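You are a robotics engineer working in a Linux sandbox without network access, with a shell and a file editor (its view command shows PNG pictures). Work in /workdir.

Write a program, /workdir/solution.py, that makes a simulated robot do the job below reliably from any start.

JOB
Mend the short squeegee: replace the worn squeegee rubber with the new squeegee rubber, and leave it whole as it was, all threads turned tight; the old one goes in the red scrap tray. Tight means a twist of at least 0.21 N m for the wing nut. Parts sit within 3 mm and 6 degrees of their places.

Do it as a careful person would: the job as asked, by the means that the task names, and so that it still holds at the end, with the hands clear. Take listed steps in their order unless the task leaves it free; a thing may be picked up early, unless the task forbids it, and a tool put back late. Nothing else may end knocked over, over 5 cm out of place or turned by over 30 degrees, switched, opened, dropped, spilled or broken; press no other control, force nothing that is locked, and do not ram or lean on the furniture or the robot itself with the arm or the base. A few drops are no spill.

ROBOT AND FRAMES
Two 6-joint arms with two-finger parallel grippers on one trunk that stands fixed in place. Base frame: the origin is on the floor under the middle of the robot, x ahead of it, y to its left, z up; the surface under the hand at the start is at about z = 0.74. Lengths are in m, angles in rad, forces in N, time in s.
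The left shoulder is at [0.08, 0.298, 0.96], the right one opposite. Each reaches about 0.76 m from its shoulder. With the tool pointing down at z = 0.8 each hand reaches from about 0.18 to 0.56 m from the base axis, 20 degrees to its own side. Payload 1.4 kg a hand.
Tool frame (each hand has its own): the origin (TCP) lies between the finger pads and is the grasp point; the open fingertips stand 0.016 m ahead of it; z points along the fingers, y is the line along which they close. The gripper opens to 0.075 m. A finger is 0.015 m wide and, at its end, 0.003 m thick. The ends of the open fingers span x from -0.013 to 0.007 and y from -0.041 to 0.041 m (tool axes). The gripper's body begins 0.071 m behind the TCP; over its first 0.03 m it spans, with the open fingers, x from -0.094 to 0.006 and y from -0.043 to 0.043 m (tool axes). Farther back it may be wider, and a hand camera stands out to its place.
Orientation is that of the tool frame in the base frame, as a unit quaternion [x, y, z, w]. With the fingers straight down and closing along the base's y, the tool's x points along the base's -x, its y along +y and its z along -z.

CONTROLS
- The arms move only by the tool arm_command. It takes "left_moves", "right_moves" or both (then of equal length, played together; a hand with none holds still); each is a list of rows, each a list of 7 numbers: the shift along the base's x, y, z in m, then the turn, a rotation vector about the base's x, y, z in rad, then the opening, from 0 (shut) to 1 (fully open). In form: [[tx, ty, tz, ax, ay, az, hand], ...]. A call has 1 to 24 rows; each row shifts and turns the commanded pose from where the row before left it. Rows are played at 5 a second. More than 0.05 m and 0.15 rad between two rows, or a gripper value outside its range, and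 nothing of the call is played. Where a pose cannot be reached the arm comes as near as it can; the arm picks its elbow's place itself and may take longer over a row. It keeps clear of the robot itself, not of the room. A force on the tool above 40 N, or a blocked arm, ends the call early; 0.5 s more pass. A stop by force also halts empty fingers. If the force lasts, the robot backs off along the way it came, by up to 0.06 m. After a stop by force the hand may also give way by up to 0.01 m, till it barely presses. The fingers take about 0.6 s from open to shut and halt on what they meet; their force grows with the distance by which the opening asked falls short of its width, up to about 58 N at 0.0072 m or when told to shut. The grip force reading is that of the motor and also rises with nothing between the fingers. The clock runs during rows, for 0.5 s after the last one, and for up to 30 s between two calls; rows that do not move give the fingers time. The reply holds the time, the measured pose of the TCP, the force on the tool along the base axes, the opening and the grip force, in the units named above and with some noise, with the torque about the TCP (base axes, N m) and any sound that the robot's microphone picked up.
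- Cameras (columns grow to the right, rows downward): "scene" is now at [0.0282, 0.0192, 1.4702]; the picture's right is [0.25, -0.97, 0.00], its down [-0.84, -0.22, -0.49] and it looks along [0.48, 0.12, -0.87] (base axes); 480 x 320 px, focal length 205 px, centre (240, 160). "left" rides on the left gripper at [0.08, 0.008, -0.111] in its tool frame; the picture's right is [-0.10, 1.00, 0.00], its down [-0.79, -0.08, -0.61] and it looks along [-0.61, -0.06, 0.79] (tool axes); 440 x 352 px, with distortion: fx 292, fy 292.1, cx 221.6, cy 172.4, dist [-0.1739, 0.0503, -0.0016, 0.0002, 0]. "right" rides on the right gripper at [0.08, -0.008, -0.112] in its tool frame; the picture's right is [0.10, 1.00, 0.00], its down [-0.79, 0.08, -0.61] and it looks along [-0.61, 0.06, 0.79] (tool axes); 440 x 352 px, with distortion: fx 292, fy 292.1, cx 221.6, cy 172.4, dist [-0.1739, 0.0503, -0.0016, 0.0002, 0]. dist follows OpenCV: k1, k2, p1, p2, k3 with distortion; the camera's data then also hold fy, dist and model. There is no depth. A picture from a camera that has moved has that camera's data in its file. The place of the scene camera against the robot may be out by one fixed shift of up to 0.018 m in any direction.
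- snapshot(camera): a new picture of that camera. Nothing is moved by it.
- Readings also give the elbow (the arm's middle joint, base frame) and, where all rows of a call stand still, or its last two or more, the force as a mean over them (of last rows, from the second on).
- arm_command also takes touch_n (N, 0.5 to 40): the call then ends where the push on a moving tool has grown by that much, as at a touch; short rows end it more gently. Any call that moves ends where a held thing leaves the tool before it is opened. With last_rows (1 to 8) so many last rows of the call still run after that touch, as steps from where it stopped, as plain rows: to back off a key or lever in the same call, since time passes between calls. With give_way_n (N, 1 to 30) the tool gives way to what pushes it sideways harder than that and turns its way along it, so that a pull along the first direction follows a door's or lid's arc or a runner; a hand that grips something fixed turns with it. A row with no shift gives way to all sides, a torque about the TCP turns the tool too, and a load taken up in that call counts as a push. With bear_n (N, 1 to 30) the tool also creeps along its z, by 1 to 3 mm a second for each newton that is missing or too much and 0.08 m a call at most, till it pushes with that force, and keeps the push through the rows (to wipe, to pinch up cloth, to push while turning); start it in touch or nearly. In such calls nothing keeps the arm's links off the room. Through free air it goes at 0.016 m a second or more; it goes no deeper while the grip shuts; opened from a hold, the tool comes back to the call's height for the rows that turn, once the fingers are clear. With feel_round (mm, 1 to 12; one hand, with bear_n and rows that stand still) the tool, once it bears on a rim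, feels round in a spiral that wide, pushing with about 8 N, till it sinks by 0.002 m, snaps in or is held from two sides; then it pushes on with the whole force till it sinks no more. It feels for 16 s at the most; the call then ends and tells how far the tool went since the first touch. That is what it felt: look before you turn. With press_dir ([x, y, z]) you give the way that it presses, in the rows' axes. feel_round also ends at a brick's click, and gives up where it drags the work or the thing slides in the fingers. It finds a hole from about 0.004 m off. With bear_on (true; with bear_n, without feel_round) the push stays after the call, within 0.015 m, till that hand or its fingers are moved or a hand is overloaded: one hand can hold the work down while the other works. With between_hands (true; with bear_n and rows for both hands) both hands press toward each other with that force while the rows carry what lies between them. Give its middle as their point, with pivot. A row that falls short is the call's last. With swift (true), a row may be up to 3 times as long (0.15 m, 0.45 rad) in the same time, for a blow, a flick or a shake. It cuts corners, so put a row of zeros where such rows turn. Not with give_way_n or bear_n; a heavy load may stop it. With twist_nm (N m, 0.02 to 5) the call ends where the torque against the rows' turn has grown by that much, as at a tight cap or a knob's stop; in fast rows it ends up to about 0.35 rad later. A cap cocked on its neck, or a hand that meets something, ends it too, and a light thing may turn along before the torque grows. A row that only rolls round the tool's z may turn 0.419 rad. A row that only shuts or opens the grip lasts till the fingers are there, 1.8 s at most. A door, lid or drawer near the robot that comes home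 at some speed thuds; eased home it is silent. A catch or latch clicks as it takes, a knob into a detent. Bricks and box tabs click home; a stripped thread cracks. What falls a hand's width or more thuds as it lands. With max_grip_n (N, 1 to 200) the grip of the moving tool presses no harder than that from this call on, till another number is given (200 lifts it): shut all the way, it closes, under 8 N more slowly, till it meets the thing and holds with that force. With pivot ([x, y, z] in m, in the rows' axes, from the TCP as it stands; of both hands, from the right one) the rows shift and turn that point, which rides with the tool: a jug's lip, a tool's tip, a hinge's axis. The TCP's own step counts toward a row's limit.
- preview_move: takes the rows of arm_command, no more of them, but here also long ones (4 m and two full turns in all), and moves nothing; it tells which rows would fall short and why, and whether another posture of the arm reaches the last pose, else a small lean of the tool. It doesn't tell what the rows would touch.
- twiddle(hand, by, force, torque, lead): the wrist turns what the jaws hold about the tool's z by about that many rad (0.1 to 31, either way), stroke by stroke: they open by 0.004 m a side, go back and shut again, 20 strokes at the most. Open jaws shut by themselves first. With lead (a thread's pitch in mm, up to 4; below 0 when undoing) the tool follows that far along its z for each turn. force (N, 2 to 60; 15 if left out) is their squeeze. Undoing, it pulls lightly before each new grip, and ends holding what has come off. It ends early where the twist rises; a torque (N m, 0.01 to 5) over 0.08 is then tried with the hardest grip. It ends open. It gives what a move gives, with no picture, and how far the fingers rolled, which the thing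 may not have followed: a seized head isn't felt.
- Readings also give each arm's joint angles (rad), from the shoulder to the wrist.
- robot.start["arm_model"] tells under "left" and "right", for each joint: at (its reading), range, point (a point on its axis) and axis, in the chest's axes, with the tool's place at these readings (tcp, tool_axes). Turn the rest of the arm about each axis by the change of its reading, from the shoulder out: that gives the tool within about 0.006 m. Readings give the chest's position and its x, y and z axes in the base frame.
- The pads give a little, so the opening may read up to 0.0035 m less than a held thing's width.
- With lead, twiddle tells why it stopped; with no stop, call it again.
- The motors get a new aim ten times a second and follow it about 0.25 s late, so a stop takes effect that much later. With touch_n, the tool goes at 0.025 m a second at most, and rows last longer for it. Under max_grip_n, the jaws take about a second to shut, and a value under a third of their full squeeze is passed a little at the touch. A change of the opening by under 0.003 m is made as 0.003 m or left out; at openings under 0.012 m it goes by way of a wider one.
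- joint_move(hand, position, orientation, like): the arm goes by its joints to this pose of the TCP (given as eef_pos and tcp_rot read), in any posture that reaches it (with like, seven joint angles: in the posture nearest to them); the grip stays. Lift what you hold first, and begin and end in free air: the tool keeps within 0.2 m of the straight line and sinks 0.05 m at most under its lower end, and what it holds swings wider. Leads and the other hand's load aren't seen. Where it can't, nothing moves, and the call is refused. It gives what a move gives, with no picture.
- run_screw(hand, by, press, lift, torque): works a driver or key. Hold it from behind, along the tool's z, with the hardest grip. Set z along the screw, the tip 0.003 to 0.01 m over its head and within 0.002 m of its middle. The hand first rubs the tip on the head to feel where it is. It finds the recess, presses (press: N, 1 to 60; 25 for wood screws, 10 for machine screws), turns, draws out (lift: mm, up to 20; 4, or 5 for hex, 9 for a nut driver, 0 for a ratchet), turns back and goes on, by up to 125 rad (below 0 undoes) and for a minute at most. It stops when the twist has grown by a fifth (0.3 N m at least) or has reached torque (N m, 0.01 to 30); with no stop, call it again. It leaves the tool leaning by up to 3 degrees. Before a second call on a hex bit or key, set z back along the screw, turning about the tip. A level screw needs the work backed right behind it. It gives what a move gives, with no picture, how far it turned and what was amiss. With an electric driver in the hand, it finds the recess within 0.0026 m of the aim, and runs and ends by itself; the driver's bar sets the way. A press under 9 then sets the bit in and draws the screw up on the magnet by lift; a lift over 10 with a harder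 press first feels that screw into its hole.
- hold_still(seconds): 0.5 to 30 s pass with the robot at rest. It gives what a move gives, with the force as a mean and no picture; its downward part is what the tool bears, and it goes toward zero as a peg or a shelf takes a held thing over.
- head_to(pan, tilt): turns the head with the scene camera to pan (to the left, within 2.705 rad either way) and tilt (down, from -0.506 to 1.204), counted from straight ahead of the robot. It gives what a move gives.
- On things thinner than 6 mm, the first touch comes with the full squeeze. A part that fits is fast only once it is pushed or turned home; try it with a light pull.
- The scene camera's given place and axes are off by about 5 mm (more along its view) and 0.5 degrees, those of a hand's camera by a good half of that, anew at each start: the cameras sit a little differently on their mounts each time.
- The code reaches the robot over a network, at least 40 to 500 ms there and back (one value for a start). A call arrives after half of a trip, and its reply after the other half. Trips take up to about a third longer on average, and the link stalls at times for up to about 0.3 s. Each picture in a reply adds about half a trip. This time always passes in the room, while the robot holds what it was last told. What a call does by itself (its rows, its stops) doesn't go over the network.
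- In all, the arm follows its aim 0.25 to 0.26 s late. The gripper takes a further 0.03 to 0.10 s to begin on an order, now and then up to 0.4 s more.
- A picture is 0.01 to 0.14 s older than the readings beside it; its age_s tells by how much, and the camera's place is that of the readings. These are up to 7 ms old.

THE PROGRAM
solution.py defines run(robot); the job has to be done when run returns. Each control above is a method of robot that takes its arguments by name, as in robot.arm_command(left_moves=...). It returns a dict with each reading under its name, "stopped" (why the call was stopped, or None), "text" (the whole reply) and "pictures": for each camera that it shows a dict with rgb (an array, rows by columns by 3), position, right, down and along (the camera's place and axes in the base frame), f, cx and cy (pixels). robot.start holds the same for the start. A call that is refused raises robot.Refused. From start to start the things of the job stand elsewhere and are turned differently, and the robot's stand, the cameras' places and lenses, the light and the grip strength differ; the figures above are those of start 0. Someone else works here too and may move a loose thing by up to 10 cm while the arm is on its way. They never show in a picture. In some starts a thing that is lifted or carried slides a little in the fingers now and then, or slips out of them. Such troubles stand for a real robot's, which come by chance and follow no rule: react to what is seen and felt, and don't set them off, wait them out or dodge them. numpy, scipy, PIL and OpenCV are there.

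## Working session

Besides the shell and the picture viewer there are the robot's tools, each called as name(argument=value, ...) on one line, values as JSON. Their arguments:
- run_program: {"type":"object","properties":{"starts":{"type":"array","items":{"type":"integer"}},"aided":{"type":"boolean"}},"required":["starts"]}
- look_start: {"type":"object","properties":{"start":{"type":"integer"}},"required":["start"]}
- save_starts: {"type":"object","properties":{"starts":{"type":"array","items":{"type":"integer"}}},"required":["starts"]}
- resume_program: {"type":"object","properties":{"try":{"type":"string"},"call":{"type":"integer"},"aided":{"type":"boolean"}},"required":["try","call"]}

Start 0 reads:
clock: 0.0
left_eef_pos: [0.3331, 0.2653, 1.0101]
left_tcp_rot: [0.003, 1.0, -0.003, 0.004]
left_ft_force: [0.2, 0.6, -0.6]
left_moment: [-0.02, -0.02, -0.01]
left_width: 0.075
left_gripper_force: 0.1
left_joint angles: [0.106, 0.176, 0.0, 1.513, 1.443, 1.566, 0.101]
left_elbow: [0.1261, 0.2932, 1.2201]
right_eef_pos: [0.2684, -0.0556, 0.9716]
right_tcp_rot: [-0.004, 1.0, 0.002, 0.004]
right_ft_force: [0.8, 0.1, 0.2]
right_moment: [0.0, -0.02, -0.02]
right_width: 0.075
right_gripper_force: 0.1
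right_joint angles: [0.771, 0.298, 0.0, 1.513, 1.323, 1.574, 0.763]
right_elbow: [0.1299, -0.2319, 1.2119]
chest position: [-0.0, 0.0, 0.9598]
chest axes: [[1.0, 0.0, 0.0], [0.0, 1.0, 0.0], [0.0, 0.0, 1.0]]
head pan, tilt: [0.255, 1.056]
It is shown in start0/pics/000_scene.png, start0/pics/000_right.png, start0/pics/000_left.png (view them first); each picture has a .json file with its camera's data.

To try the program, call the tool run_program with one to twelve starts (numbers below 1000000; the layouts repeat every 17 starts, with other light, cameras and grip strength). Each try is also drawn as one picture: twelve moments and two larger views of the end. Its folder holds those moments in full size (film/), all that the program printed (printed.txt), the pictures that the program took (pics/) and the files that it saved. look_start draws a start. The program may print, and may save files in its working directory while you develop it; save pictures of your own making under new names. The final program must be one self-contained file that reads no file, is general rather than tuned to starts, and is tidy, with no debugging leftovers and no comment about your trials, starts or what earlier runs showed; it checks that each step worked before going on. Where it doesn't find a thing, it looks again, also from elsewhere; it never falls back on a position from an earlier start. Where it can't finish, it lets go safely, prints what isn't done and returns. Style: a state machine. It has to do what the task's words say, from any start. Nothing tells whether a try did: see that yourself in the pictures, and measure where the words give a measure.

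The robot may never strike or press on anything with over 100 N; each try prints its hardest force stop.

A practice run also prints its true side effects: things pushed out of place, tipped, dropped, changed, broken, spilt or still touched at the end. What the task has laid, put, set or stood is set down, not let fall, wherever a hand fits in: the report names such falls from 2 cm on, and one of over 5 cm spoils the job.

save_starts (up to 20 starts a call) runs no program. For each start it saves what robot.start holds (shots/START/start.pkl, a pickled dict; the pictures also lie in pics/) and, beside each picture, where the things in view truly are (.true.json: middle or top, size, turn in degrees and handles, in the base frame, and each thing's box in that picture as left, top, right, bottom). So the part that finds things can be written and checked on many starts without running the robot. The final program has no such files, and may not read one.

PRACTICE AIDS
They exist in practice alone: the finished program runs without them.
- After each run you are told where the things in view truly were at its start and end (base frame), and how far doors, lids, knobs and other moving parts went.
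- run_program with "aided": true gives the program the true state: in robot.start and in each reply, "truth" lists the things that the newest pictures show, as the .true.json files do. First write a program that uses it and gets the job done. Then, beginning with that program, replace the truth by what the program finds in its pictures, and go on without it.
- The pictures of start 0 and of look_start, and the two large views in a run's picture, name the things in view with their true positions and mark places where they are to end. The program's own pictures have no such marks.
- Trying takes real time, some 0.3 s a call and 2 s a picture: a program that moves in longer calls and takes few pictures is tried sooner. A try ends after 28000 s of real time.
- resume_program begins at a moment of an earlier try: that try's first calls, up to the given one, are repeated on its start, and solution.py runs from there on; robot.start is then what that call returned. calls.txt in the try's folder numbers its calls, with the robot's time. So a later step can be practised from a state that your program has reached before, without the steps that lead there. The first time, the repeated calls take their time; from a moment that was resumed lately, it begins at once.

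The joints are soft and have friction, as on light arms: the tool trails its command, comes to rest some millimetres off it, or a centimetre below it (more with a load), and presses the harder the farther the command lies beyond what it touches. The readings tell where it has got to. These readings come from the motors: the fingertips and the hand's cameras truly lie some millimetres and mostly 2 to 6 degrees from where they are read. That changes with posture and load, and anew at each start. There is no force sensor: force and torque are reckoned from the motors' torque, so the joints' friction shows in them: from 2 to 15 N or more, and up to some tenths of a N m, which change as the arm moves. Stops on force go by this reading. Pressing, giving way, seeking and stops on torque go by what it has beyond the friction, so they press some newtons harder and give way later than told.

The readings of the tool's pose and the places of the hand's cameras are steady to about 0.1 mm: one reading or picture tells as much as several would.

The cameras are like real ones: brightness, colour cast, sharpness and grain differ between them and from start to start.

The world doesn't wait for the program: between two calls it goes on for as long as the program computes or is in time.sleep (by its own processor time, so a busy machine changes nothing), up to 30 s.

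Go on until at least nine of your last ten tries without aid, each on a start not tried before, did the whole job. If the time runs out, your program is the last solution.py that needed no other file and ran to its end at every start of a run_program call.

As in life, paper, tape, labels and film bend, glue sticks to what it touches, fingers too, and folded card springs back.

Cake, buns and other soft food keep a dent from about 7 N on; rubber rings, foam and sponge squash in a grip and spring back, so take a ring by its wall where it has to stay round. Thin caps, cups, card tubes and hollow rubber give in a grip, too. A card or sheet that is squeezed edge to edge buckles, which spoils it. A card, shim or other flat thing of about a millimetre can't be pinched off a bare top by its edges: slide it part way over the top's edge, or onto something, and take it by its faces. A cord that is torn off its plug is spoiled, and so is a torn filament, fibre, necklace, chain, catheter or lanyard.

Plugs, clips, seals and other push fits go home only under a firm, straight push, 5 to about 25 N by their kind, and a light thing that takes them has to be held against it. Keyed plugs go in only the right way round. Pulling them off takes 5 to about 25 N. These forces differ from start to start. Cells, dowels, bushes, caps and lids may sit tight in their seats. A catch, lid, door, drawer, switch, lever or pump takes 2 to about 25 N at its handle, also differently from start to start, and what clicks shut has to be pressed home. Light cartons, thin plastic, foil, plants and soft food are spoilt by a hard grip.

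```bash
cd /workdir; ls -laR . | head -50; cat start0/pics/*.json
```

```text
.:
total 16
drwxr-xr-x  4 agent agent 4096 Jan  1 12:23 .
drwxr-xr-x 22 root  root  4096 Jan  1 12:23 ..
drwxr-xr-x  2 agent agent 4096 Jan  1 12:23 pics
drwxr-xr-x  3 agent agent 4096 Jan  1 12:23 start0

./pics:
total 8
drwxr-xr-x 2 agent agent 4096 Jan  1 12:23 .
drwxr-xr-x 4 agent agent 4096 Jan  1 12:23 ..

./start0:
total 12
drwxr-xr-x 3 agent agent 4096 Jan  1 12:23 .
drwxr-xr-x 4 agent agent 4096 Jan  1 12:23 ..
drwxr-xr-x 2 agent agent 4096 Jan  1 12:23 pics

./start0/pics:
total 724
drwxr-xr-x 2 agent agent   4096 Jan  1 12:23 .
drwxr-xr-x 3 agent agent   4096 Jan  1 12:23 ..
-rw-r--r-- 1 agent agent    274 Jan  1  1970 000_left.json
-rw-r--r-- 1 agent agent 235280 Jan  1  1970 000_left.png
-rw-r--r-- 1 agent agent    276 Jan  1  1970 000_right.json
-rw-r--r-- 1 agent agent 213154 Jan  1  1970 000_right.png
-rw-r--r-- 1 agent agent    198 Jan  1  1970 000_scene.json
-rw-r--r-- 1 agent agent 262269 Jan  1  1970 000_scene.png
{"position": [0.2519, 0.2747, 1.1209], "right": [0.105, 0.9945, -0.0046], "down": [0.78, -0.0795, 0.6207], "along": [0.617, -0.0688, -0.784], "f": 292.0, "cx": 221.6, "cy": 172.4, "fy": 292.1, "dist": [-0.1739, 0.0503, -0.0016, 0.0002, 0], "model": "radial", "age_s": 0.042}{"position": [0.1873, -0.0645, 1.0821], "right": [-0.1048, 0.9945, 0.0029], "down": [0.781, 0.0805, 0.6193], "along": [0.6157, 0.0671, -0.7852], "f": 292.0, "cx": 221.6, "cy": 172.4, "fy": 292.1, "dist": [-0.1739, 0.0503, -0.0016, 0.0002, 0], "model": "radial", "age_s": 0.05}{"position": [0.0282, 0.0192, 1.4702], "right": [0.2513, -0.9679, 0.0], "down": [-0.8425, -0.2187, -0.4923], "along": [0.4765, 0.1237, -0.8704], "f": 205.3, "cx": 240.0, "cy": 160.0, "age_s": 0.043}
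```

View /workdir/start0/pics/000_scene.png

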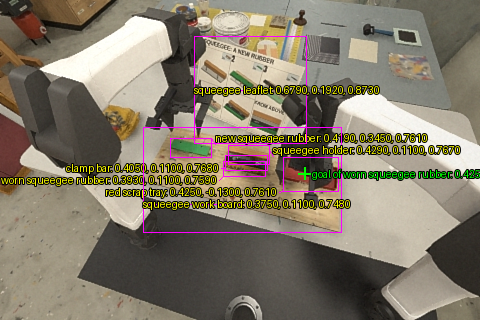

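View /workdir/start0/pics/000_right.png

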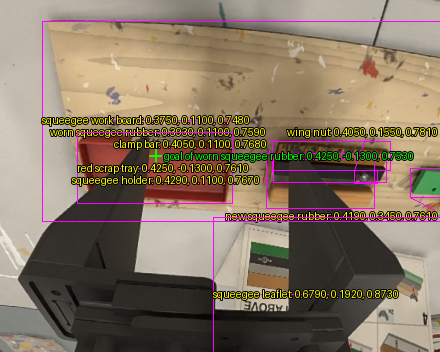

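View /workdir/start0/pics/000_left.png

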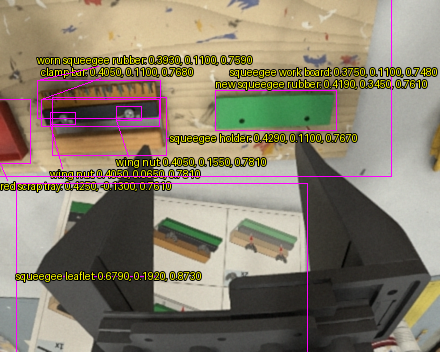

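save_starts(starts=[0,1,2,3,4,5,6,7,8,9,10,11,12,13,14,15,16])

```text
shots/0: start.pkl, pics/000_scene.true.json, pics/000_right.true.json, pics/000_left.true.json
shots/1: start.pkl, pics/000_scene.true.json, pics/000_right.true.json, pics/000_left.true.json
shots/2: start.pkl, pics/000_scene.true.json, pics/000_right.true.json, pics/000_left.true.json
shots/3: start.pkl, pics/000_scene.true.json, pics/000_right.true.json, pics/000_left.true.json
shots/4: start.pkl, pics/000_scene.true.json, pics/000_right.true.json, pics/000_left.true.json
shots/5: start.pkl, pics/000_scene.true.json, pics/000_right.true.json, pics/000_left.true.json
shots/6: start.pkl, pics/000_scene.true.json, pics/000_right.true.json, pics/000_left.true.json
shots/7: start.pkl, pics/000_scene.true.json, pics/000_right.true.json, pics/000_left.true.json
shots/8: start.pkl, pics/000_scene.true.json, pics/000_right.true.json, pics/000_left.true.json
shots/9: start.pkl, pics/000_scene.true.json, pics/000_right.true.json, pics/000_left.true.json
shots/10: start.pkl, pics/000_scene.true.json, pics/000_right.true.json, pics/000_left.true.json
shots/11: start.pkl, pics/000_scene.true.json, pics/000_right.true.json, pics/000_left.true.json
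shots/12: start.pkl, pics/000_scene.true.json, pics/000_right.true.json, pics/000_left.true.json
shots/13: start.pkl, pics/000_scene.true.json, pics/000_right.true.json, pics/000_left.true.json
shots/14: start.pkl, pics/000_scene.true.json, pics/000_right.true.json, pics/000_left.true.json
shots/15: start.pkl, pics/000_scene.true.json, pics/000_right.true.json, pics/000_left.true.json
shots/16: start.pkl, pics/000_scene.true.json, pics/000_right.true.json, pics/000_left.true.json
```

look_start(start=1)

```text
clock: 0.0
left_eef_pos: [0.3191, 0.2361, 0.9714]
left_tcp_rot: [0.004, 1.0, 0.004, 0.004]
left_ft_force: [0.6, 0.8, -0.3]
left_moment: [-0.02, 0.01, -0.01]
left_width: 0.0749
left_gripper_force: 0.1
left_joint angles: [0.213, 0.138, 0.0, 1.71, 1.286, 1.58, 0.204]
left_elbow: [0.115, 0.288, 1.222]
right_eef_pos: [0.2704, -0.0481, 0.9721]
right_tcp_rot: [-0.005, 1.0, 0.003, 0.003]
right_ft_force: [0.3, -0.2, 0.1]
right_moment: [0.0, -0.01, -0.01]
right_width: 0.0749
right_gripper_force: 0.0
right_joint angles: [0.782, 0.323, 0.0, 1.478, 1.33, 1.573, 0.773]
right_elbow: [0.134, -0.227, 1.2101]
chest position: [-0.0, -0.0001, 0.9599]
chest axes: [[1.0, 0.0004, 0.0], [-0.0004, 1.0, 0.0], [0.0, 0.0, 1.0]]
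head pan, tilt: [0.225, 1.134]
pictures: runs/002_start1/pics/000_scene.png, runs/002_start1/pics/000_right.png, runs/002_start1/pics/000_left.png
```

```bash
cd /workdir; ls shots/0 shots/0/pics; cat shots/0/pics/000_scene.true.json; echo; cat shots/0/pics/000_left.true.json; echo; python3 -c "
import pickle
d=pickle.load(open('shots/0/start.pkl','rb'))
for k,v in d.items():
    if k=='pictures':
        for c,p in v.items(): print(c,{a:(b if a!='rgb' else b.shape) for a,b in p.items()})
    else: print(k,':',v)
"; nproc; free -g; python3 -V; pip list 2>/dev/null
```

```text
shots/0:
pics
start.pkl

shots/0/pics:
000_left.json
000_left.png
000_left.true.json
000_right.json
000_right.png
000_right.true.json
000_scene.json
000_scene.png
000_scene.true.json
{"time_s": 0.0, "things": [{"name": "new squeegee rubber", "centre": [0.419, 0.345, 0.761], "size": [0.16, 0.045, 0.009], "yaw": -90.0, "tilt": 0, "foot_top_z": [0.757, 0.766], "box": [170, 138, 211, 157]}, {"name": "clamp bar", "centre": [0.405, 0.11, 0.768], "size": [0.16, 0.022, 0.008], "yaw": -90.0, "tilt": 0, "foot_top_z": [0.764, 0.772], "box": [225, 155, 267, 170]}, {"name": "wing nut", "centre": [0.405, 0.155, 0.781], "size": [0.032, 0.013, 0.019], "yaw": -90.0, "tilt": 0, "foot_top_z": [0.772, 0.791]}, {"name": "wing nut", "centre": [0.405, 0.065, 0.781], "size": [0.032, 0.013, 0.019], "yaw": -90.0, "tilt": 0, "foot_top_z": [0.772, 0.791]}, {"name": "worn squeegee rubber", "centre": [0.393, 0.11, 0.759], "size": [0.16, 0.045, 0.009], "yaw": -90.0, "tilt": 0, "foot_top_z": [0.755, 0.764], "box": [223, 161, 265, 176]}, {"name": "red scrap tray", "top": [0.425, -0.13, 0.753], "size": [0.192, 0.082], "yaw": -90.0}, {"name": "red scrap tray", "centre": [0.425, -0.13, 0.761], "size": [0.2, 0.09, 0.024], "yaw": -90.0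, "tilt": 0, "foot_top_z": [0.749, 0.773], "box": [283, 157, 338, 191]}, {"name": "squeegee work board", "centre": [0.375, 0.11, 0.748], "size": [0.72, 0.27, 0.017], "yaw": -90.0, "tilt": 0, "foot_top_z": [0.74, 0.757], "box": [143, 127, 341, 232]}, {"name": "squeegee holder", "centre": [0.429, 0.11, 0.767], "size": [0.16, 0.07, 0.036], "yaw": -90.0, "tilt": 0, "foot_top_z": [0.749, 0.785], "box": [228, 145, 269, 164]}, {"name": "squeegee leaflet", "centre": [0.679, 0.192, 0.873], "size": [0.42, 0.193, 0.265], "yaw": -103.0, "tilt": 0, "foot_top_z": [0.74, 1.005], "box": [194, 36, 306, 143]}]}
{"time_s": 0.0, "things": [{"name": "new squeegee rubber", "centre": [0.419, 0.345, 0.761], "size": [0.16, 0.045, 0.009], "yaw": -90.0, "tilt": 0, "foot_top_z": [0.757, 0.766], "box": [215, 90, 336, 130]}, {"name": "clamp bar", "centre": [0.405, 0.11, 0.768], "size": [0.16, 0.022, 0.008], "yaw": -90.0, "tilt": 0, "foot_top_z": [0.764, 0.772], "box": [41, 99, 159, 126]}, {"name": "wing nut", "centre": [0.405, 0.155, 0.781], "size": [0.032, 0.013, 0.019], "yaw": -90.0, "tilt": 0, "foot_top_z": [0.772, 0.791], "box": [116, 106, 141, 120]}, {"name": "wing nut", "centre": [0.405, 0.065, 0.781], "size": [0.032, 0.013, 0.019], "yaw": -90.0, "tilt": 0, "foot_top_z": [0.772, 0.791], "box": [50, 112, 75, 124]}, {"name": "worn squeegee rubber", "centre": [0.393, 0.11, 0.759], "size": [0.16, 0.045, 0.009], "yaw": -90.0, "tilt": 0, "foot_top_z": [0.755, 0.764], "box": [37, 80, 160, 118]}, {"name": "red scrap tray", "top": [0.425, -0.13, 0.753], "size": [0.192, 0.082], "yaw": -90.0}, {"name": "red scrap tray", "centre": [0.425, -0.13, 0.761], "size": [0.2, 0.09, 0.024], "yaw": -90.0, "tilt": 0, "foot_top_z": [0.749, 0.773], "box": [-15, 99, 30, 163]}, {"name": "squeegee work board", "centre": [0.375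, 0.11, 0.748], "size": [0.72, 0.27, 0.017], "yaw": -90.0, "tilt": 0, "foot_top_z": [0.74, 0.757], "box": [-15, -16, 391, 176]}, {"name": "squeegee holder", "centre": [0.429, 0.11, 0.767], "size": [0.16, 0.07, 0.036], "yaw": -90.0, "tilt": 0, "foot_top_z": [0.749, 0.785], "box": [52, 97, 166, 155]}, {"name": "squeegee leaflet", "centre": [0.679, 0.192, 0.873], "size": [0.42, 0.193, 0.265], "yaw": -103.0, "tilt": 0, "foot_top_z": [0.74, 1.005], "box": [16, 183, 307, 365]}]}
stopped : None
text : clock: 0.0
left_eef_pos: [0.3331, 0.2653, 1.0101]
left_tcp_rot: [0.003, 1.0, -0.003, 0.004]
left_ft_force: [0.2, 0.6, -0.6]
left_moment: [-0.02, -0.02, -0.01]
left_width: 0.075
left_gripper_force: 0.1
left_joint angles: [0.106, 0.176, 0.0, 1.513, 1.443, 1.566, 0.101]
left_elbow: [0.1261, 0.2932, 1.2201]
right_eef_pos: [0.2684, -0.0556, 0.9716]
right_tcp_rot: [-0.004, 1.0, 0.002, 0.004]
right_ft_force: [0.8, 0.1, 0.2]
right_moment: [0.0, -0.02, -0.02]
right_width: 0.075
right_gripper_force: 0.1
right_joint angles: [0.771, 0.298, 0.0, 1.513, 1.323, 1.574, 0.763]
right_elbow: [0.1299, -0.2319, 1.2119]
chest position: [-0.0, 0.0, 0.9598]
chest axes: [[1.0, 0.0, 0.0], [0.0, 1.0, 0.0], [0.0, 0.0, 1.0]]
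head pan, tilt: [0.255, 1.056]
clock : 0.0
left_eef_pos : [0.3331, 0.2653, 1.0101]
left_tcp_rot : [0.003, 1.0, -0.003, 0.004]
left_ft_force : [0.2, 0.6, -0.6]
left_moment : [-0.02, -0.02, -0.01]
left_width : 0.075
left_gripper_force : 0.1
left_joint angles : [0.106, 0.176, 0.0, 1.513, 1.443, 1.566, 0.101]
left_elbow : [0.1261, 0.2932, 1.2201]
right_eef_pos : [0.2684, -0.0556, 0.9716]
right_tcp_rot : [-0.004, 1.0, 0.002, 0.004]
right_ft_force : [0.8, 0.1, 0.2]
right_moment : [0.0, -0.02, -0.02]
right_width : 0.075
right_gripper_force : 0.1
right_joint angles : [0.771, 0.298, 0.0, 1.513, 1.323, 1.574, 0.763]
right_elbow : [0.1299, -0.2319, 1.2119]
chest position : [-0.0, 0.0, 0.9598]
chest axes : [[1.0, 0.0, 0.0], [0.0, 1.0, 0.0], [0.0, 0.0, 1.0]]
head pan, tilt : [0.255, 1.056]
scene {'position': array([0.0282, 0.0192, 1.4702]), 'right': array([ 0.2513, -0.9679,  0.    ]), 'down': array([-0.8425, -0.2187, -0.4923]), 'along': array([ 0.4765,  0.1237, -0.8704]), 'f': 205.3, 'cx': 240.0, 'cy': 160.0, 'age_s': 0.043, 'rgb': (320, 480, 3)}
right {'position': array([ 0.1873, -0.0645,  1.0821]), 'right': array([-0.1048,  0.9945,  0.0029]), 'down': array([0.781 , 0.0805, 0.6193]), 'along': array([ 0.6157,  0.0671, -0.7852]), 'f': 292.0, 'cx': 221.6, 'cy': 172.4, 'fy': 292.1, 'dist': array([-0.1739,  0.0503, -0.0016,  0.0002,  0.    ]), 'model': 'radial', 'age_s': 0.05, 'rgb': (352, 440, 3)}
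left {'position': array([0.2519, 0.2747, 1.1209]), 'right': array([ 0.105 ,  0.9945, -0.0046]), 'down': array([ 0.78  , -0.0795,  0.6207]), 'along': array([ 0.617 , -0.0688, -0.784 ]), 'f': 292.0, 'cx': 221.6, 'cy': 172.4, 'fy': 292.1, 'dist': array([-0.1739,  0.0503, -0.0016,  0.0002,  0.    ]), 'model': 'radial', 'age_s': 0.042, 'rgb': (352, 440, 3)}
arm_model : {'left': {'at': [0.10664, 0.17575, 0.00017, 1.51268, 1.44339, 1.56539, 0.10053], 'range': [[-2.58309, 3.01942], [-1.53589, 2.05949], [0.0, 0.0], [0.03491, 3.05433], [-1.53589, 1.53589], [0.03491, 3.10669], [-2.05949, 2.05949]], 'point': [[0.06, 0.3, -0.0409], [0.0799, 0.2978, 0.0], [0.0799, 0.2978, 0.0], [0.1258, 0.2929, 0.2599], [0.3747, 0.2663, 0.2908], [0.4147, 0.262, 0.2172], [0.3758, 0.266, 0.1815]], 'axis': [[0.0, 0.0, -1.0], [0.1065, 0.9943, 0.0], [0.0, 0.0, 0.0], [0.1065, 0.9943, 0.0], [0.1065, 0.9943, 0.0], [0.9943, -0.1065, 0.0098], [-0.0092, 0.0064, 0.9999]], 'slides': [False, False, False, False, False, False, False], 'tcp': [0.333, 0.2654, 0.0501], 'tool_axes': [[-0.9999, 0.0062, -0.0092], [0.0062, 1.0, -0.0063], [0.0092, -0.0064, -0.9999]]}, 'right': {'at': [0.77196, 0.29828, 0.0, 1.5125, 1.32331, 1.57429, 0.76306], 'range': [[-2.58309, 3.01942], [-1.53589, 2.05949], [0.0, 0.0], [0.03491, 3.05433], [-1.53589, 1.53589], [0.03491, 3.10669], [-2.05949, 2.05949]], 'point': [[0.06, -0.3, -0.0409], [0.0743, -0.286, 0.0], [0.0743, -0.286, 0.0], [0.1299, -0.2319, 0.2523], [0.3107, -0.056, 0.2524], [0.3394, -0.0281, 0.1787], [0.3114, -0.0555, 0.1431]], 'axis': [[0.0, 0.0, 1.0], [-0.6975, 0.7166, 0.0], [0.0, 0.0, 0.0], [-0.6975, 0.7166, 0.0], [-0.6975, 0.7166, 0.0], [-0.7166, -0.6975, -0.0076], [0.0079, 0.0027, -1.0]], 'slides': [False, False, False, False, False, False, False], 'tcp': [0.2684, -0.0555, 0.0117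], 'tool_axes': [[-0.9999, -0.0089, -0.0079], [-0.0089, 1.0, 0.0027], [0.0079, 0.0027, -1.0]]}}
2
               total        used        free      shared  buff/cache   available
Mem:               3           0           3           0           0           3
Swap:              0           0           0
Python 3.13.15
```

```bash
cd /workdir; mkdir -p my; python3 -c "
from PIL import Image
for s in [0,1]:
  ims=[Image.open(f'shots/{s}/pics/000_{c}.png') for c in ['scene','left','right']]
  ims[0].resize((1440,960),Image.LANCZOS).save(f'my/s{s}_scene.png')
  ims[1].resize((1320,1056),Image.LANCZOS).save(f'my/s{s}_left.png')
  ims[2].resize((1320,1056),Image.LANCZOS).save(f'my/s{s}_right.png')
"
```

```text
(no output)
```

View /workdir/my/s0_scene.png

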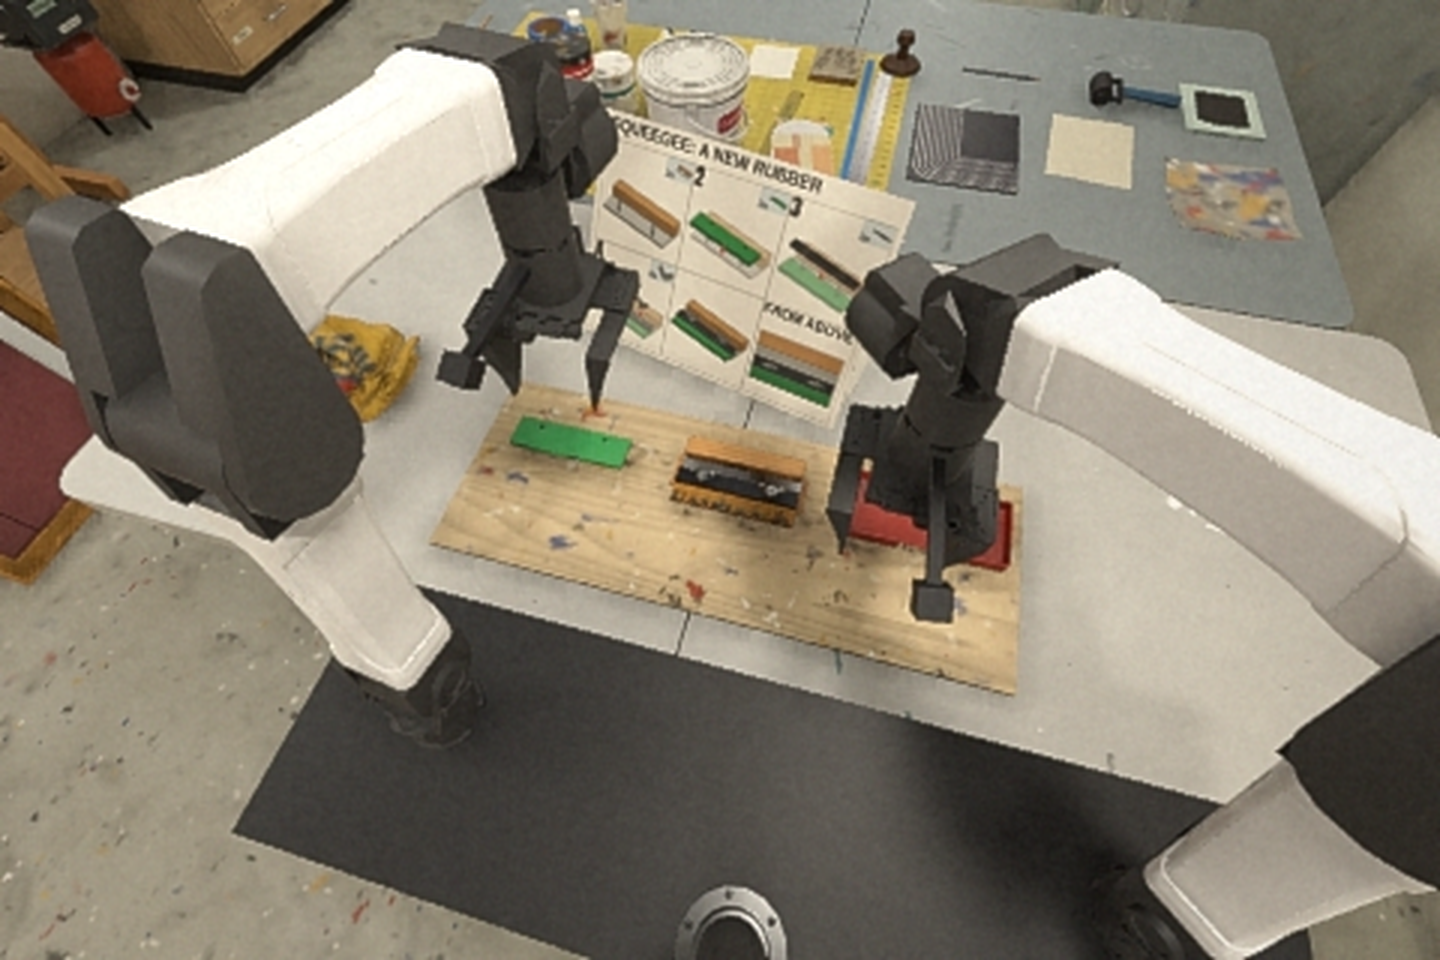

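View /workdir/my/s0_left.png

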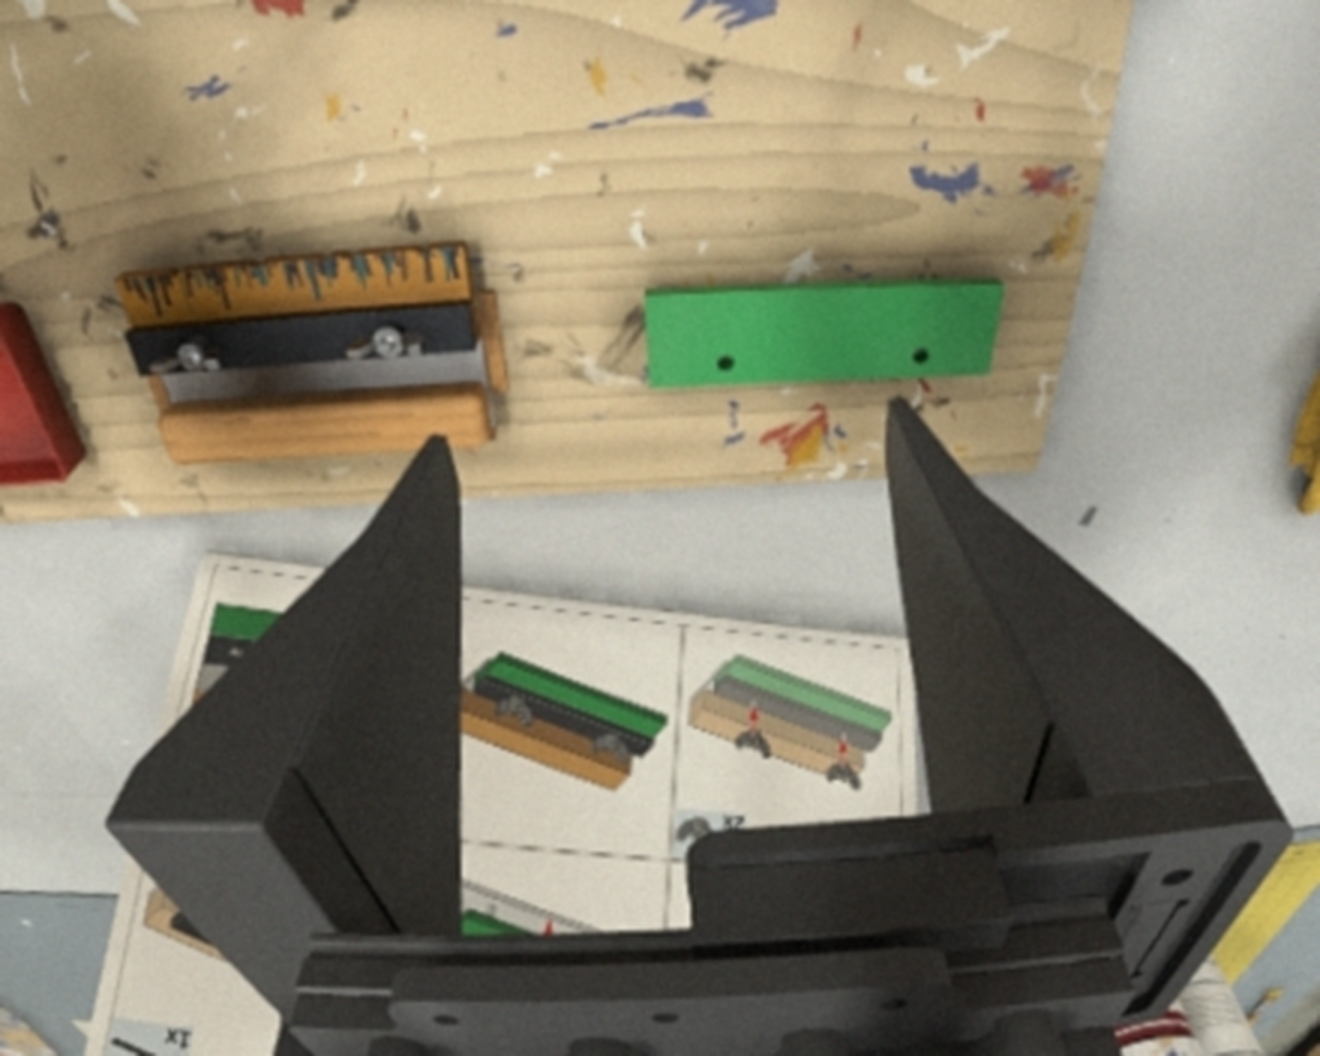

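```bash
cd /workdir; python3 -c "
import json,pickle
for s in range(17):
    d=pickle.load(open(f'shots/{s}/start.pkl','rb'))
    print('--',s,d['left_eef_pos'],d['right_eef_pos'],d['head pan, tilt'],d['chest position'])
    for t in json.load(open(f'shots/{s}/pics/000_scene.true.json'))['things']:
        print('   ',t['name'],t.get('centre'),t['size'],t['yaw'],t.get('foot_top_z'))
"; python3 -c "
import numpy,scipy,cv2,PIL;print(numpy.__version__,scipy.__version__,cv2.__version__,PIL.__version__)
import matplotlib"
```

```text
-- 0 [0.3331, 0.2653, 1.0101] [0.2684, -0.0556, 0.9716] [0.255, 1.056] [-0.0, 0.0, 0.9598]
    new squeegee rubber [0.419, 0.345, 0.761] [0.16, 0.045, 0.009] -90.0 [0.757, 0.766]
    clamp bar [0.405, 0.11, 0.768] [0.16, 0.022, 0.008] -90.0 [0.764, 0.772]
    wing nut [0.405, 0.155, 0.781] [0.032, 0.013, 0.019] -90.0 [0.772, 0.791]
    wing nut [0.405, 0.065, 0.781] [0.032, 0.013, 0.019] -90.0 [0.772, 0.791]
    worn squeegee rubber [0.393, 0.11, 0.759] [0.16, 0.045, 0.009] -90.0 [0.755, 0.764]
    red scrap tray None [0.192, 0.082] -90.0 None
    red scrap tray [0.425, -0.13, 0.761] [0.2, 0.09, 0.024] -90.0 [0.749, 0.773]
    squeegee work board [0.375, 0.11, 0.748] [0.72, 0.27, 0.017] -90.0 [0.74, 0.757]
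    squeegee holder [0.429, 0.11, 0.767] [0.16, 0.07, 0.036] -90.0 [0.749, 0.785]
    squeegee leaflet [0.679, 0.192, 0.873] [0.42, 0.193, 0.265] -103.0 [0.74, 1.005]
-- 1 [0.3191, 0.2361, 0.9714] [0.2704, -0.0481, 0.9721] [0.225, 1.134] [-0.0, -0.0001, 0.9599]
    new squeegee rubber [0.369, 0.295, 0.761] [0.16, 0.045, 0.009] -90.0 [0.757, 0.766]
    clamp bar [0.355, 0.06, 0.768] [0.16, 0.022, 0.008] -90.0 [0.764, 0.772]
    wing nut [0.355, 0.105, 0.781] [0.032, 0.013, 0.019] -90.0 [0.772, 0.791]
    wing nut [0.355, 0.015, 0.781] [0.032, 0.013, 0.019] -90.0 [0.772, 0.791]
    worn squeegee rubber [0.343, 0.06, 0.759] [0.16, 0.045, 0.009] -90.0 [0.755, 0.764]
    red scrap tray None [0.192, 0.082] -90.0 None
    squeegee work board [0.325, 0.06, 0.748] [0.72, 0.27, 0.017] -90.0 [0.74, 0.757]
    squeegee holder [0.379, 0.06, 0.767] [0.16, 0.07, 0.036] -90.0 [0.749, 0.785]
    red scrap tray [0.375, -0.18, 0.761] [0.2, 0.09, 0.024] -90.0 [0.749, 0.773]
    squeegee leaflet [0.632, 0.076, 0.873] [0.42, 0.193, 0.265] -97.0 [0.74, 1.005]
-- 2 [0.3268, 0.2209, 0.9718] [0.2724, -0.0265, 0.9986] [0.278, 1.08] [0.0002, 0.0, 0.9599]
    new squeegee rubber [0.419, 0.345, 0.761] [0.16, 0.045, 0.009] -90.0 [0.757, 0.766]
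    clamp bar [0.405, 0.11, 0.768] [0.16, 0.022, 0.008] -90.0 [0.764, 0.772]
    wing nut [0.405, 0.155, 0.781] [0.032, 0.013, 0.019] -90.0 [0.772, 0.791]
    wing nut [0.405, 0.065, 0.781] [0.032, 0.013, 0.019] -90.0 [0.772, 0.791]
    worn squeegee rubber [0.393, 0.11, 0.759] [0.16, 0.045, 0.009] -90.0 [0.755, 0.764]
    red scrap tray None [0.192, 0.082] -90.0 None
    squeegee work board [0.375, 0.11, 0.748] [0.72, 0.27, 0.017] -90.0 [0.74, 0.757]
    squeegee holder [0.429, 0.11, 0.767] [0.16, 0.07, 0.036] -90.0 [0.749, 0.785]
    red scrap tray [0.425, -0.13, 0.761] [0.2, 0.09, 0.024] -90.0 [0.749, 0.773]
    squeegee leaflet [0.668, 0.117, 0.873] [0.42, 0.193, 0.265] -92.0 [0.74, 1.005]
-- 3 [0.3089, 0.1259, 0.9719] [0.3179, -0.1037, 0.9721] [0.068, 1.082] [-0.0, 0.0, 0.9599]
    new squeegee rubber [0.469, 0.245, 0.761] [0.16, 0.045, 0.009] -90.0 [0.757, 0.766]
    clamp bar [0.455, 0.01, 0.768] [0.16, 0.022, 0.008] -90.0 [0.764, 0.772]
    wing nut [0.455, 0.055, 0.781] [0.032, 0.013, 0.019] -90.0 [0.772, 0.791]
    wing nut [0.455, -0.035, 0.781] [0.032, 0.013, 0.019] -90.0 [0.772, 0.791]
    worn squeegee rubber [0.443, 0.01, 0.759] [0.16, 0.045, 0.009] -90.0 [0.755, 0.764]
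    red scrap tray None [0.192, 0.082] -90.0 None
    squeegee work board [0.425, 0.01, 0.748] [0.72, 0.27, 0.017] -90.0 [0.74, 0.757]
    red scrap tray [0.475, -0.23, 0.761] [0.2, 0.09, 0.024] -90.0 [0.749, 0.773]
    squeegee holder [0.479, 0.01, 0.767] [0.16, 0.07, 0.036] -90.0 [0.749, 0.785]
    squeegee leaflet [0.732, 0.023, 0.873] [0.42, 0.193, 0.265] -84.0 [0.74, 1.005]
-- 4 [0.3279, 0.2227, 0.9713] [0.2673, -0.0648, 0.9717] [0.089, 0.993] [-0.0002, -0.0002, 0.96]
    new squeegee rubber [0.369, 0.295, 0.761] [0.16, 0.045, 0.009] -90.0 [0.757, 0.766]
    clamp bar [0.355, 0.06, 0.768] [0.16, 0.022, 0.008] -90.0 [0.764, 0.772]
    wing nut [0.355, 0.105, 0.781] [0.032, 0.013, 0.019] -90.0 [0.772, 0.791]
    wing nut [0.355, 0.015, 0.781] [0.032, 0.013, 0.019] -90.0 [0.772, 0.791]
    worn squeegee rubber [0.343, 0.06, 0.759] [0.16, 0.045, 0.009] -90.0 [0.755, 0.764]
    red scrap tray None [0.192, 0.082] -90.0 None
    squeegee work board [0.325, 0.06, 0.748] [0.72, 0.27, 0.017] -90.0 [0.74, 0.757]
    red scrap tray [0.375, -0.18, 0.761] [0.2, 0.09, 0.024] -90.0 [0.749, 0.773]
    squeegee holder [0.379, 0.06, 0.767] [0.16, 0.07, 0.036] -90.0 [0.749, 0.785]
    squeegee leaflet [0.652, 0.143, 0.873] [0.42, 0.193, 0.265] -83.0 [0.74, 1.005]
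-- 5 [0.3206, 0.0942, 0.9717] [0.3181, -0.2349, 0.9933] [-0.276, 1.033] [0.0002, 0.0002, 0.9599]
    new squeegee rubber [0.469, 0.145, 0.761] [0.16, 0.045, 0.009] -90.0 [0.757, 0.766]
    clamp bar [0.455, -0.09, 0.768] [0.16, 0.022, 0.008] -90.0 [0.764, 0.772]
    wing nut [0.455, -0.045, 0.781] [0.032, 0.013, 0.019] -90.0 [0.772, 0.791]
    wing nut [0.455, -0.135, 0.781] [0.032, 0.013, 0.019] -90.0 [0.772, 0.791]
    worn squeegee rubber [0.443, -0.09, 0.759] [0.16, 0.045, 0.009] -90.0 [0.755, 0.764]
    red scrap tray None [0.192, 0.082] -90.0 None
    red scrap tray [0.475, -0.33, 0.761] [0.2, 0.09, 0.024] -90.0 [0.749, 0.773]
    squeegee work board [0.425, -0.09, 0.748] [0.72, 0.27, 0.017] -90.0 [0.74, 0.757]
    squeegee holder [0.479, -0.09, 0.767] [0.16, 0.07, 0.036] -90.0 [0.749, 0.785]
-- 6 [0.2923, 0.1619, 1.0283] [0.3164, -0.1069, 0.9718] [0.187, 1.037] [-0.0001, 0.0, 0.9601]
    new squeegee rubber [0.469, 0.295, 0.761] [0.16, 0.045, 0.009] -90.0 [0.757, 0.766]
    clamp bar [0.455, 0.06, 0.768] [0.16, 0.022, 0.008] -90.0 [0.764, 0.772]
    wing nut [0.455, 0.105, 0.781] [0.032, 0.013, 0.019] -90.0 [0.772, 0.791]
    worn squeegee rubber [0.443, 0.06, 0.759] [0.16, 0.045, 0.009] -90.0 [0.755, 0.764]
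    red scrap tray None [0.192, 0.082] -90.0 None
    red scrap tray [0.475, -0.18, 0.761] [0.2, 0.09, 0.024] -90.0 [0.749, 0.773]
    squeegee work board [0.425, 0.06, 0.748] [0.72, 0.27, 0.017] -90.0 [0.74, 0.757]
    squeegee holder [0.479, 0.06, 0.767] [0.16, 0.07, 0.036] -90.0 [0.749, 0.785]
-- 7 [0.3019, 0.1419, 0.9718] [0.3174, -0.1045, 0.9721] [-0.072, 0.946] [0.0001, 0.0002, 0.96]
    new squeegee rubber [0.469, 0.245, 0.761] [0.16, 0.045, 0.009] -90.0 [0.757, 0.766]
    clamp bar [0.455, 0.01, 0.768] [0.16, 0.022, 0.008] -90.0 [0.764, 0.772]
    wing nut [0.455, 0.055, 0.781] [0.032, 0.013, 0.019] -90.0 [0.772, 0.791]
    wing nut [0.455, -0.035, 0.781] [0.032, 0.013, 0.019] -90.0 [0.772, 0.791]
    worn squeegee rubber [0.443, 0.01, 0.759] [0.16, 0.045, 0.009] -90.0 [0.755, 0.764]
    red scrap tray None [0.192, 0.082] -90.0 None
    squeegee work board [0.425, 0.01, 0.748] [0.72, 0.27, 0.017] -90.0 [0.74, 0.757]
    squeegee holder [0.479, 0.01, 0.767] [0.16, 0.07, 0.036] -90.0 [0.749, 0.785]
    red scrap tray [0.475, -0.23, 0.761] [0.2, 0.09, 0.024] -90.0 [0.749, 0.773]
    squeegee leaflet [0.706, -0.031, 0.873] [0.42, 0.193, 0.265] -86.0 [0.74, 1.005]
-- 8 [0.2743, 0.1911, 1.0217] [0.3186, -0.1002, 0.972] [0.033, 1.105] [0.0, -0.0001, 0.9599]
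    new squeegee rubber [0.369, 0.295, 0.761] [0.16, 0.045, 0.009] -90.0 [0.757, 0.766]
    clamp bar [0.355, 0.06, 0.768] [0.16, 0.022, 0.008] -90.0 [0.764, 0.772]
    wing nut [0.355, 0.105, 0.781] [0.032, 0.013, 0.019] -90.0 [0.772, 0.791]
    wing nut [0.355, 0.015, 0.781] [0.032, 0.013, 0.019] -90.0 [0.772, 0.791]
    worn squeegee rubber [0.343, 0.06, 0.759] [0.16, 0.045, 0.009] -90.0 [0.755, 0.764]
    red scrap tray None [0.192, 0.082] -90.0 None
    red scrap tray [0.375, -0.18, 0.761] [0.2, 0.09, 0.024] -90.0 [0.749, 0.773]
    squeegee holder [0.379, 0.06, 0.767] [0.16, 0.07, 0.036] -90.0 [0.749, 0.785]
    squeegee work board [0.325, 0.06, 0.748] [0.72, 0.27, 0.017] -90.0 [0.74, 0.757]
    squeegee leaflet [0.649, 0.105, 0.873] [0.42, 0.193, 0.265] -97.0 [0.74, 1.005]
-- 9 [0.338, 0.2006, 0.972] [0.2684, -0.0608, 0.9715] [-0.056, 1.014] [-0.0001, -0.0, 0.9597]
    new squeegee rubber [0.519, 0.295, 0.761] [0.16, 0.045, 0.009] -90.0 [0.757, 0.766]
    clamp bar [0.505, 0.06, 0.768] [0.16, 0.022, 0.008] -90.0 [0.764, 0.772]
    wing nut [0.505, 0.105, 0.781] [0.032, 0.013, 0.019] -90.0 [0.772, 0.791]
    wing nut [0.505, 0.015, 0.781] [0.032, 0.013, 0.019] -90.0 [0.772, 0.791]
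    worn squeegee rubber [0.493, 0.06, 0.759] [0.16, 0.045, 0.009] -90.0 [0.755, 0.764]
    red scrap tray None [0.192, 0.082] -90.0 None
    squeegee work board [0.475, 0.06, 0.748] [0.72, 0.27, 0.017] -90.0 [0.74, 0.757]
    squeegee holder [0.529, 0.06, 0.767] [0.16, 0.07, 0.036] -90.0 [0.749, 0.785]
    red scrap tray [0.525, -0.18, 0.761] [0.2, 0.09, 0.024] -90.0 [0.749, 0.773]
    squeegee leaflet [0.742, 0.109, 0.873] [0.42, 0.193, 0.265] -94.0 [0.74, 1.005]
-- 10 [0.315, 0.1096, 0.9719] [0.2531, -0.1013, 1.0204] [0.014, 0.944] [0.0, 0.0001, 0.9601]
    new squeegee rubber [0.469, 0.245, 0.761] [0.16, 0.045, 0.009] -90.0 [0.757, 0.766]
    clamp bar [0.455, 0.01, 0.768] [0.16, 0.022, 0.008] -90.0 [0.764, 0.772]
    wing nut [0.455, 0.055, 0.781] [0.032, 0.013, 0.019] -90.0 [0.772, 0.791]
    wing nut [0.455, -0.035, 0.781] [0.032, 0.013, 0.019] -90.0 [0.772, 0.791]
    worn squeegee rubber [0.443, 0.01, 0.759] [0.16, 0.045, 0.009] -90.0 [0.755, 0.764]
    red scrap tray None [0.192, 0.082] -90.0 None
    squeegee work board [0.425, 0.01, 0.748] [0.72, 0.27, 0.017] -90.0 [0.74, 0.757]
    squeegee holder [0.479, 0.01, 0.767] [0.16, 0.07, 0.036] -90.0 [0.749, 0.785]
    red scrap tray [0.475, -0.23, 0.761] [0.2, 0.09, 0.024] -90.0 [0.749, 0.773]
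-- 11 [0.2729, 0.0342, 0.9713] [0.2731, -0.1922, 1.0301] [-0.136, 0.997] [-0.0001, -0.0, 0.9601]
    new squeegee rubber [0.469, 0.145, 0.761] [0.16, 0.045, 0.009] -90.0 [0.757, 0.766]
    clamp bar [0.455, -0.09, 0.768] [0.16, 0.022, 0.008] -90.0 [0.764, 0.772]
    wing nut [0.455, -0.045, 0.781] [0.032, 0.013, 0.019] -90.0 [0.772, 0.791]
    wing nut [0.455, -0.135, 0.781] [0.032, 0.013, 0.019] -90.0 [0.772, 0.791]
    worn squeegee rubber [0.443, -0.09, 0.759] [0.16, 0.045, 0.009] -90.0 [0.755, 0.764]
    red scrap tray None [0.192, 0.082] -90.0 None
    squeegee work board [0.425, -0.09, 0.748] [0.72, 0.27, 0.017] -90.0 [0.74, 0.757]
    squeegee holder [0.479, -0.09, 0.767] [0.16, 0.07, 0.036] -90.0 [0.749, 0.785]
    red scrap tray [0.475, -0.33, 0.761] [0.2, 0.09, 0.024] -90.0 [0.749, 0.773]
-- 12 [0.3006, 0.1471, 1.0274] [0.3028, -0.1404, 0.9721] [-0.099, 1.018] [0.0001, 0.0001, 0.9599]
    new squeegee rubber [0.469, 0.245, 0.761] [0.16, 0.045, 0.009] -90.0 [0.757, 0.766]
    clamp bar [0.455, 0.01, 0.768] [0.16, 0.022, 0.008] -90.0 [0.764, 0.772]
    wing nut [0.455, 0.055, 0.781] [0.032, 0.013, 0.019] -90.0 [0.772, 0.791]
    wing nut [0.455, -0.035, 0.781] [0.032, 0.013, 0.019] -90.0 [0.772, 0.791]
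    worn squeegee rubber [0.443, 0.01, 0.759] [0.16, 0.045, 0.009] -90.0 [0.755, 0.764]
    red scrap tray None [0.192, 0.082] -90.0 None
    red scrap tray [0.475, -0.23, 0.761] [0.2, 0.09, 0.024] -90.0 [0.749, 0.773]
    squeegee work board [0.425, 0.01, 0.748] [0.72, 0.27, 0.017] -90.0 [0.74, 0.757]
    squeegee holder [0.479, 0.01, 0.767] [0.16, 0.07, 0.036] -90.0 [0.749, 0.785]
-- 13 [0.3118, 0.1141, 0.9722] [0.3048, -0.1368, 0.9718] [-0.003, 0.941] [-0.0001, 0.0001, 0.96]
    new squeegee rubber [0.469, 0.245, 0.761] [0.16, 0.045, 0.009] -90.0 [0.757, 0.766]
    clamp bar [0.455, 0.01, 0.768] [0.16, 0.022, 0.008] -90.0 [0.764, 0.772]
    wing nut [0.455, 0.055, 0.781] [0.032, 0.013, 0.019] -90.0 [0.772, 0.791]
    worn squeegee rubber [0.443, 0.01, 0.759] [0.16, 0.045, 0.009] -90.0 [0.755, 0.764]
    red scrap tray None [0.192, 0.082] -90.0 None
    squeegee work board [0.425, 0.01, 0.748] [0.72, 0.27, 0.017] -90.0 [0.74, 0.757]
    red scrap tray [0.475, -0.23, 0.761] [0.2, 0.09, 0.024] -90.0 [0.749, 0.773]
    squeegee holder [0.479, 0.01, 0.767] [0.16, 0.07, 0.036] -90.0 [0.749, 0.785]
    squeegee leaflet [0.721, -0.02, 0.873] [0.42, 0.193, 0.265] -92.0 [0.74, 1.005]
-- 14 [0.3144, 0.1201, 0.9716] [0.3086, -0.133, 0.9724] [-0.216, 1.03] [0.0001, 0.0001, 0.9601]
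    new squeegee rubber [0.469, 0.195, 0.761] [0.16, 0.045, 0.009] -90.0 [0.757, 0.766]
    clamp bar [0.455, -0.04, 0.768] [0.16, 0.022, 0.008] -90.0 [0.764, 0.772]
    wing nut [0.455, 0.005, 0.781] [0.032, 0.013, 0.019] -90.0 [0.772, 0.791]
    wing nut [0.455, -0.085, 0.781] [0.032, 0.013, 0.019] -90.0 [0.772, 0.791]
    worn squeegee rubber [0.444, -0.04, 0.759] [0.16, 0.045, 0.009] -90.0 [0.755, 0.764]
    squeegee work board [0.425, -0.04, 0.748] [0.72, 0.27, 0.017] -90.0 [0.74, 0.757]
    squeegee holder [0.479, -0.04, 0.767] [0.16, 0.07, 0.036] -90.0 [0.749, 0.785]
    red scrap tray [0.475, -0.28, 0.761] [0.2, 0.09, 0.024] -90.0 [0.749, 0.773]
-- 15 [0.2644, 0.068, 0.972] [0.3225, -0.2282, 1.0203] [-0.093, 0.998] [0.0001, 0.0001, 0.9599]
    new squeegee rubber [0.469, 0.145, 0.761] [0.16, 0.045, 0.009] -90.0 [0.757, 0.766]
    clamp bar [0.455, -0.09, 0.768] [0.16, 0.022, 0.008] -90.0 [0.764, 0.772]
    wing nut [0.455, -0.045, 0.781] [0.032, 0.013, 0.019] -90.0 [0.772, 0.791]
    wing nut [0.455, -0.135, 0.781] [0.032, 0.013, 0.019] -90.0 [0.772, 0.791]
    worn squeegee rubber [0.443, -0.09, 0.759] [0.16, 0.045, 0.009] -90.0 [0.755, 0.764]
    red scrap tray None [0.192, 0.082] -90.0 None
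    squeegee work board [0.425, -0.09, 0.748] [0.72, 0.27, 0.017] -90.0 [0.74, 0.757]
    red scrap tray [0.475, -0.33, 0.761] [0.2, 0.09, 0.024] -90.0 [0.749, 0.773]
    squeegee holder [0.479, -0.09, 0.767] [0.16, 0.07, 0.036] -90.0 [0.749, 0.785]
-- 16 [0.3204, 0.0978, 0.972] [0.305, -0.1358, 0.9976] [-0.208, 1.009] [-0.0, -0.0, 0.96]
    new squeegee rubber [0.469, 0.195, 0.761] [0.16, 0.045, 0.009] -90.0 [0.757, 0.766]
    clamp bar [0.455, -0.04, 0.768] [0.16, 0.022, 0.008] -90.0 [0.764, 0.772]
    wing nut [0.455, 0.005, 0.781] [0.032, 0.013, 0.019] -90.0 [0.772, 0.791]
    wing nut [0.455, -0.085, 0.781] [0.032, 0.013, 0.019] -90.0 [0.772, 0.791]
    worn squeegee rubber [0.443, -0.04, 0.759] [0.16, 0.045, 0.009] -90.0 [0.755, 0.764]
    red scrap tray None [0.192, 0.082] -90.0 None
    squeegee work board [0.425, -0.04, 0.748] [0.72, 0.27, 0.017] -90.0 [0.74, 0.757]
    squeegee holder [0.479, -0.04, 0.767] [0.16, 0.07, 0.036] -90.0 [0.749, 0.785]
    red scrap tray [0.475, -0.28, 0.761] [0.2, 0.09, 0.024] -90.0 [0.749, 0.773]
2.3.5 1.16.1 4.12.0 12.3.0Traceback (most recent call last):
  File "<string>", line 3, in <module>
    import matplotlib
ModuleNotFoundError: No module named 'matplotlib'
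```

```bash
cd /workdir; python3 -c "
from PIL import Image
W=Image.new('RGB',(480*4,320*5))
for s in range(17):
  W.paste(Image.open(f'shots/{s}/pics/000_scene.png'),(480*(s%4),320*(s//4)))
W.save('my/all_scene.png')
W=Image.new('RGB',(440*5,352*4))
for s in range(17):
  W.paste(Image.open(f'shots/{s}/pics/000_left.png'),(440*(s%5),352*(s//5)))
W.save('my/all_left.png')
"
```

```text
(no output)
```

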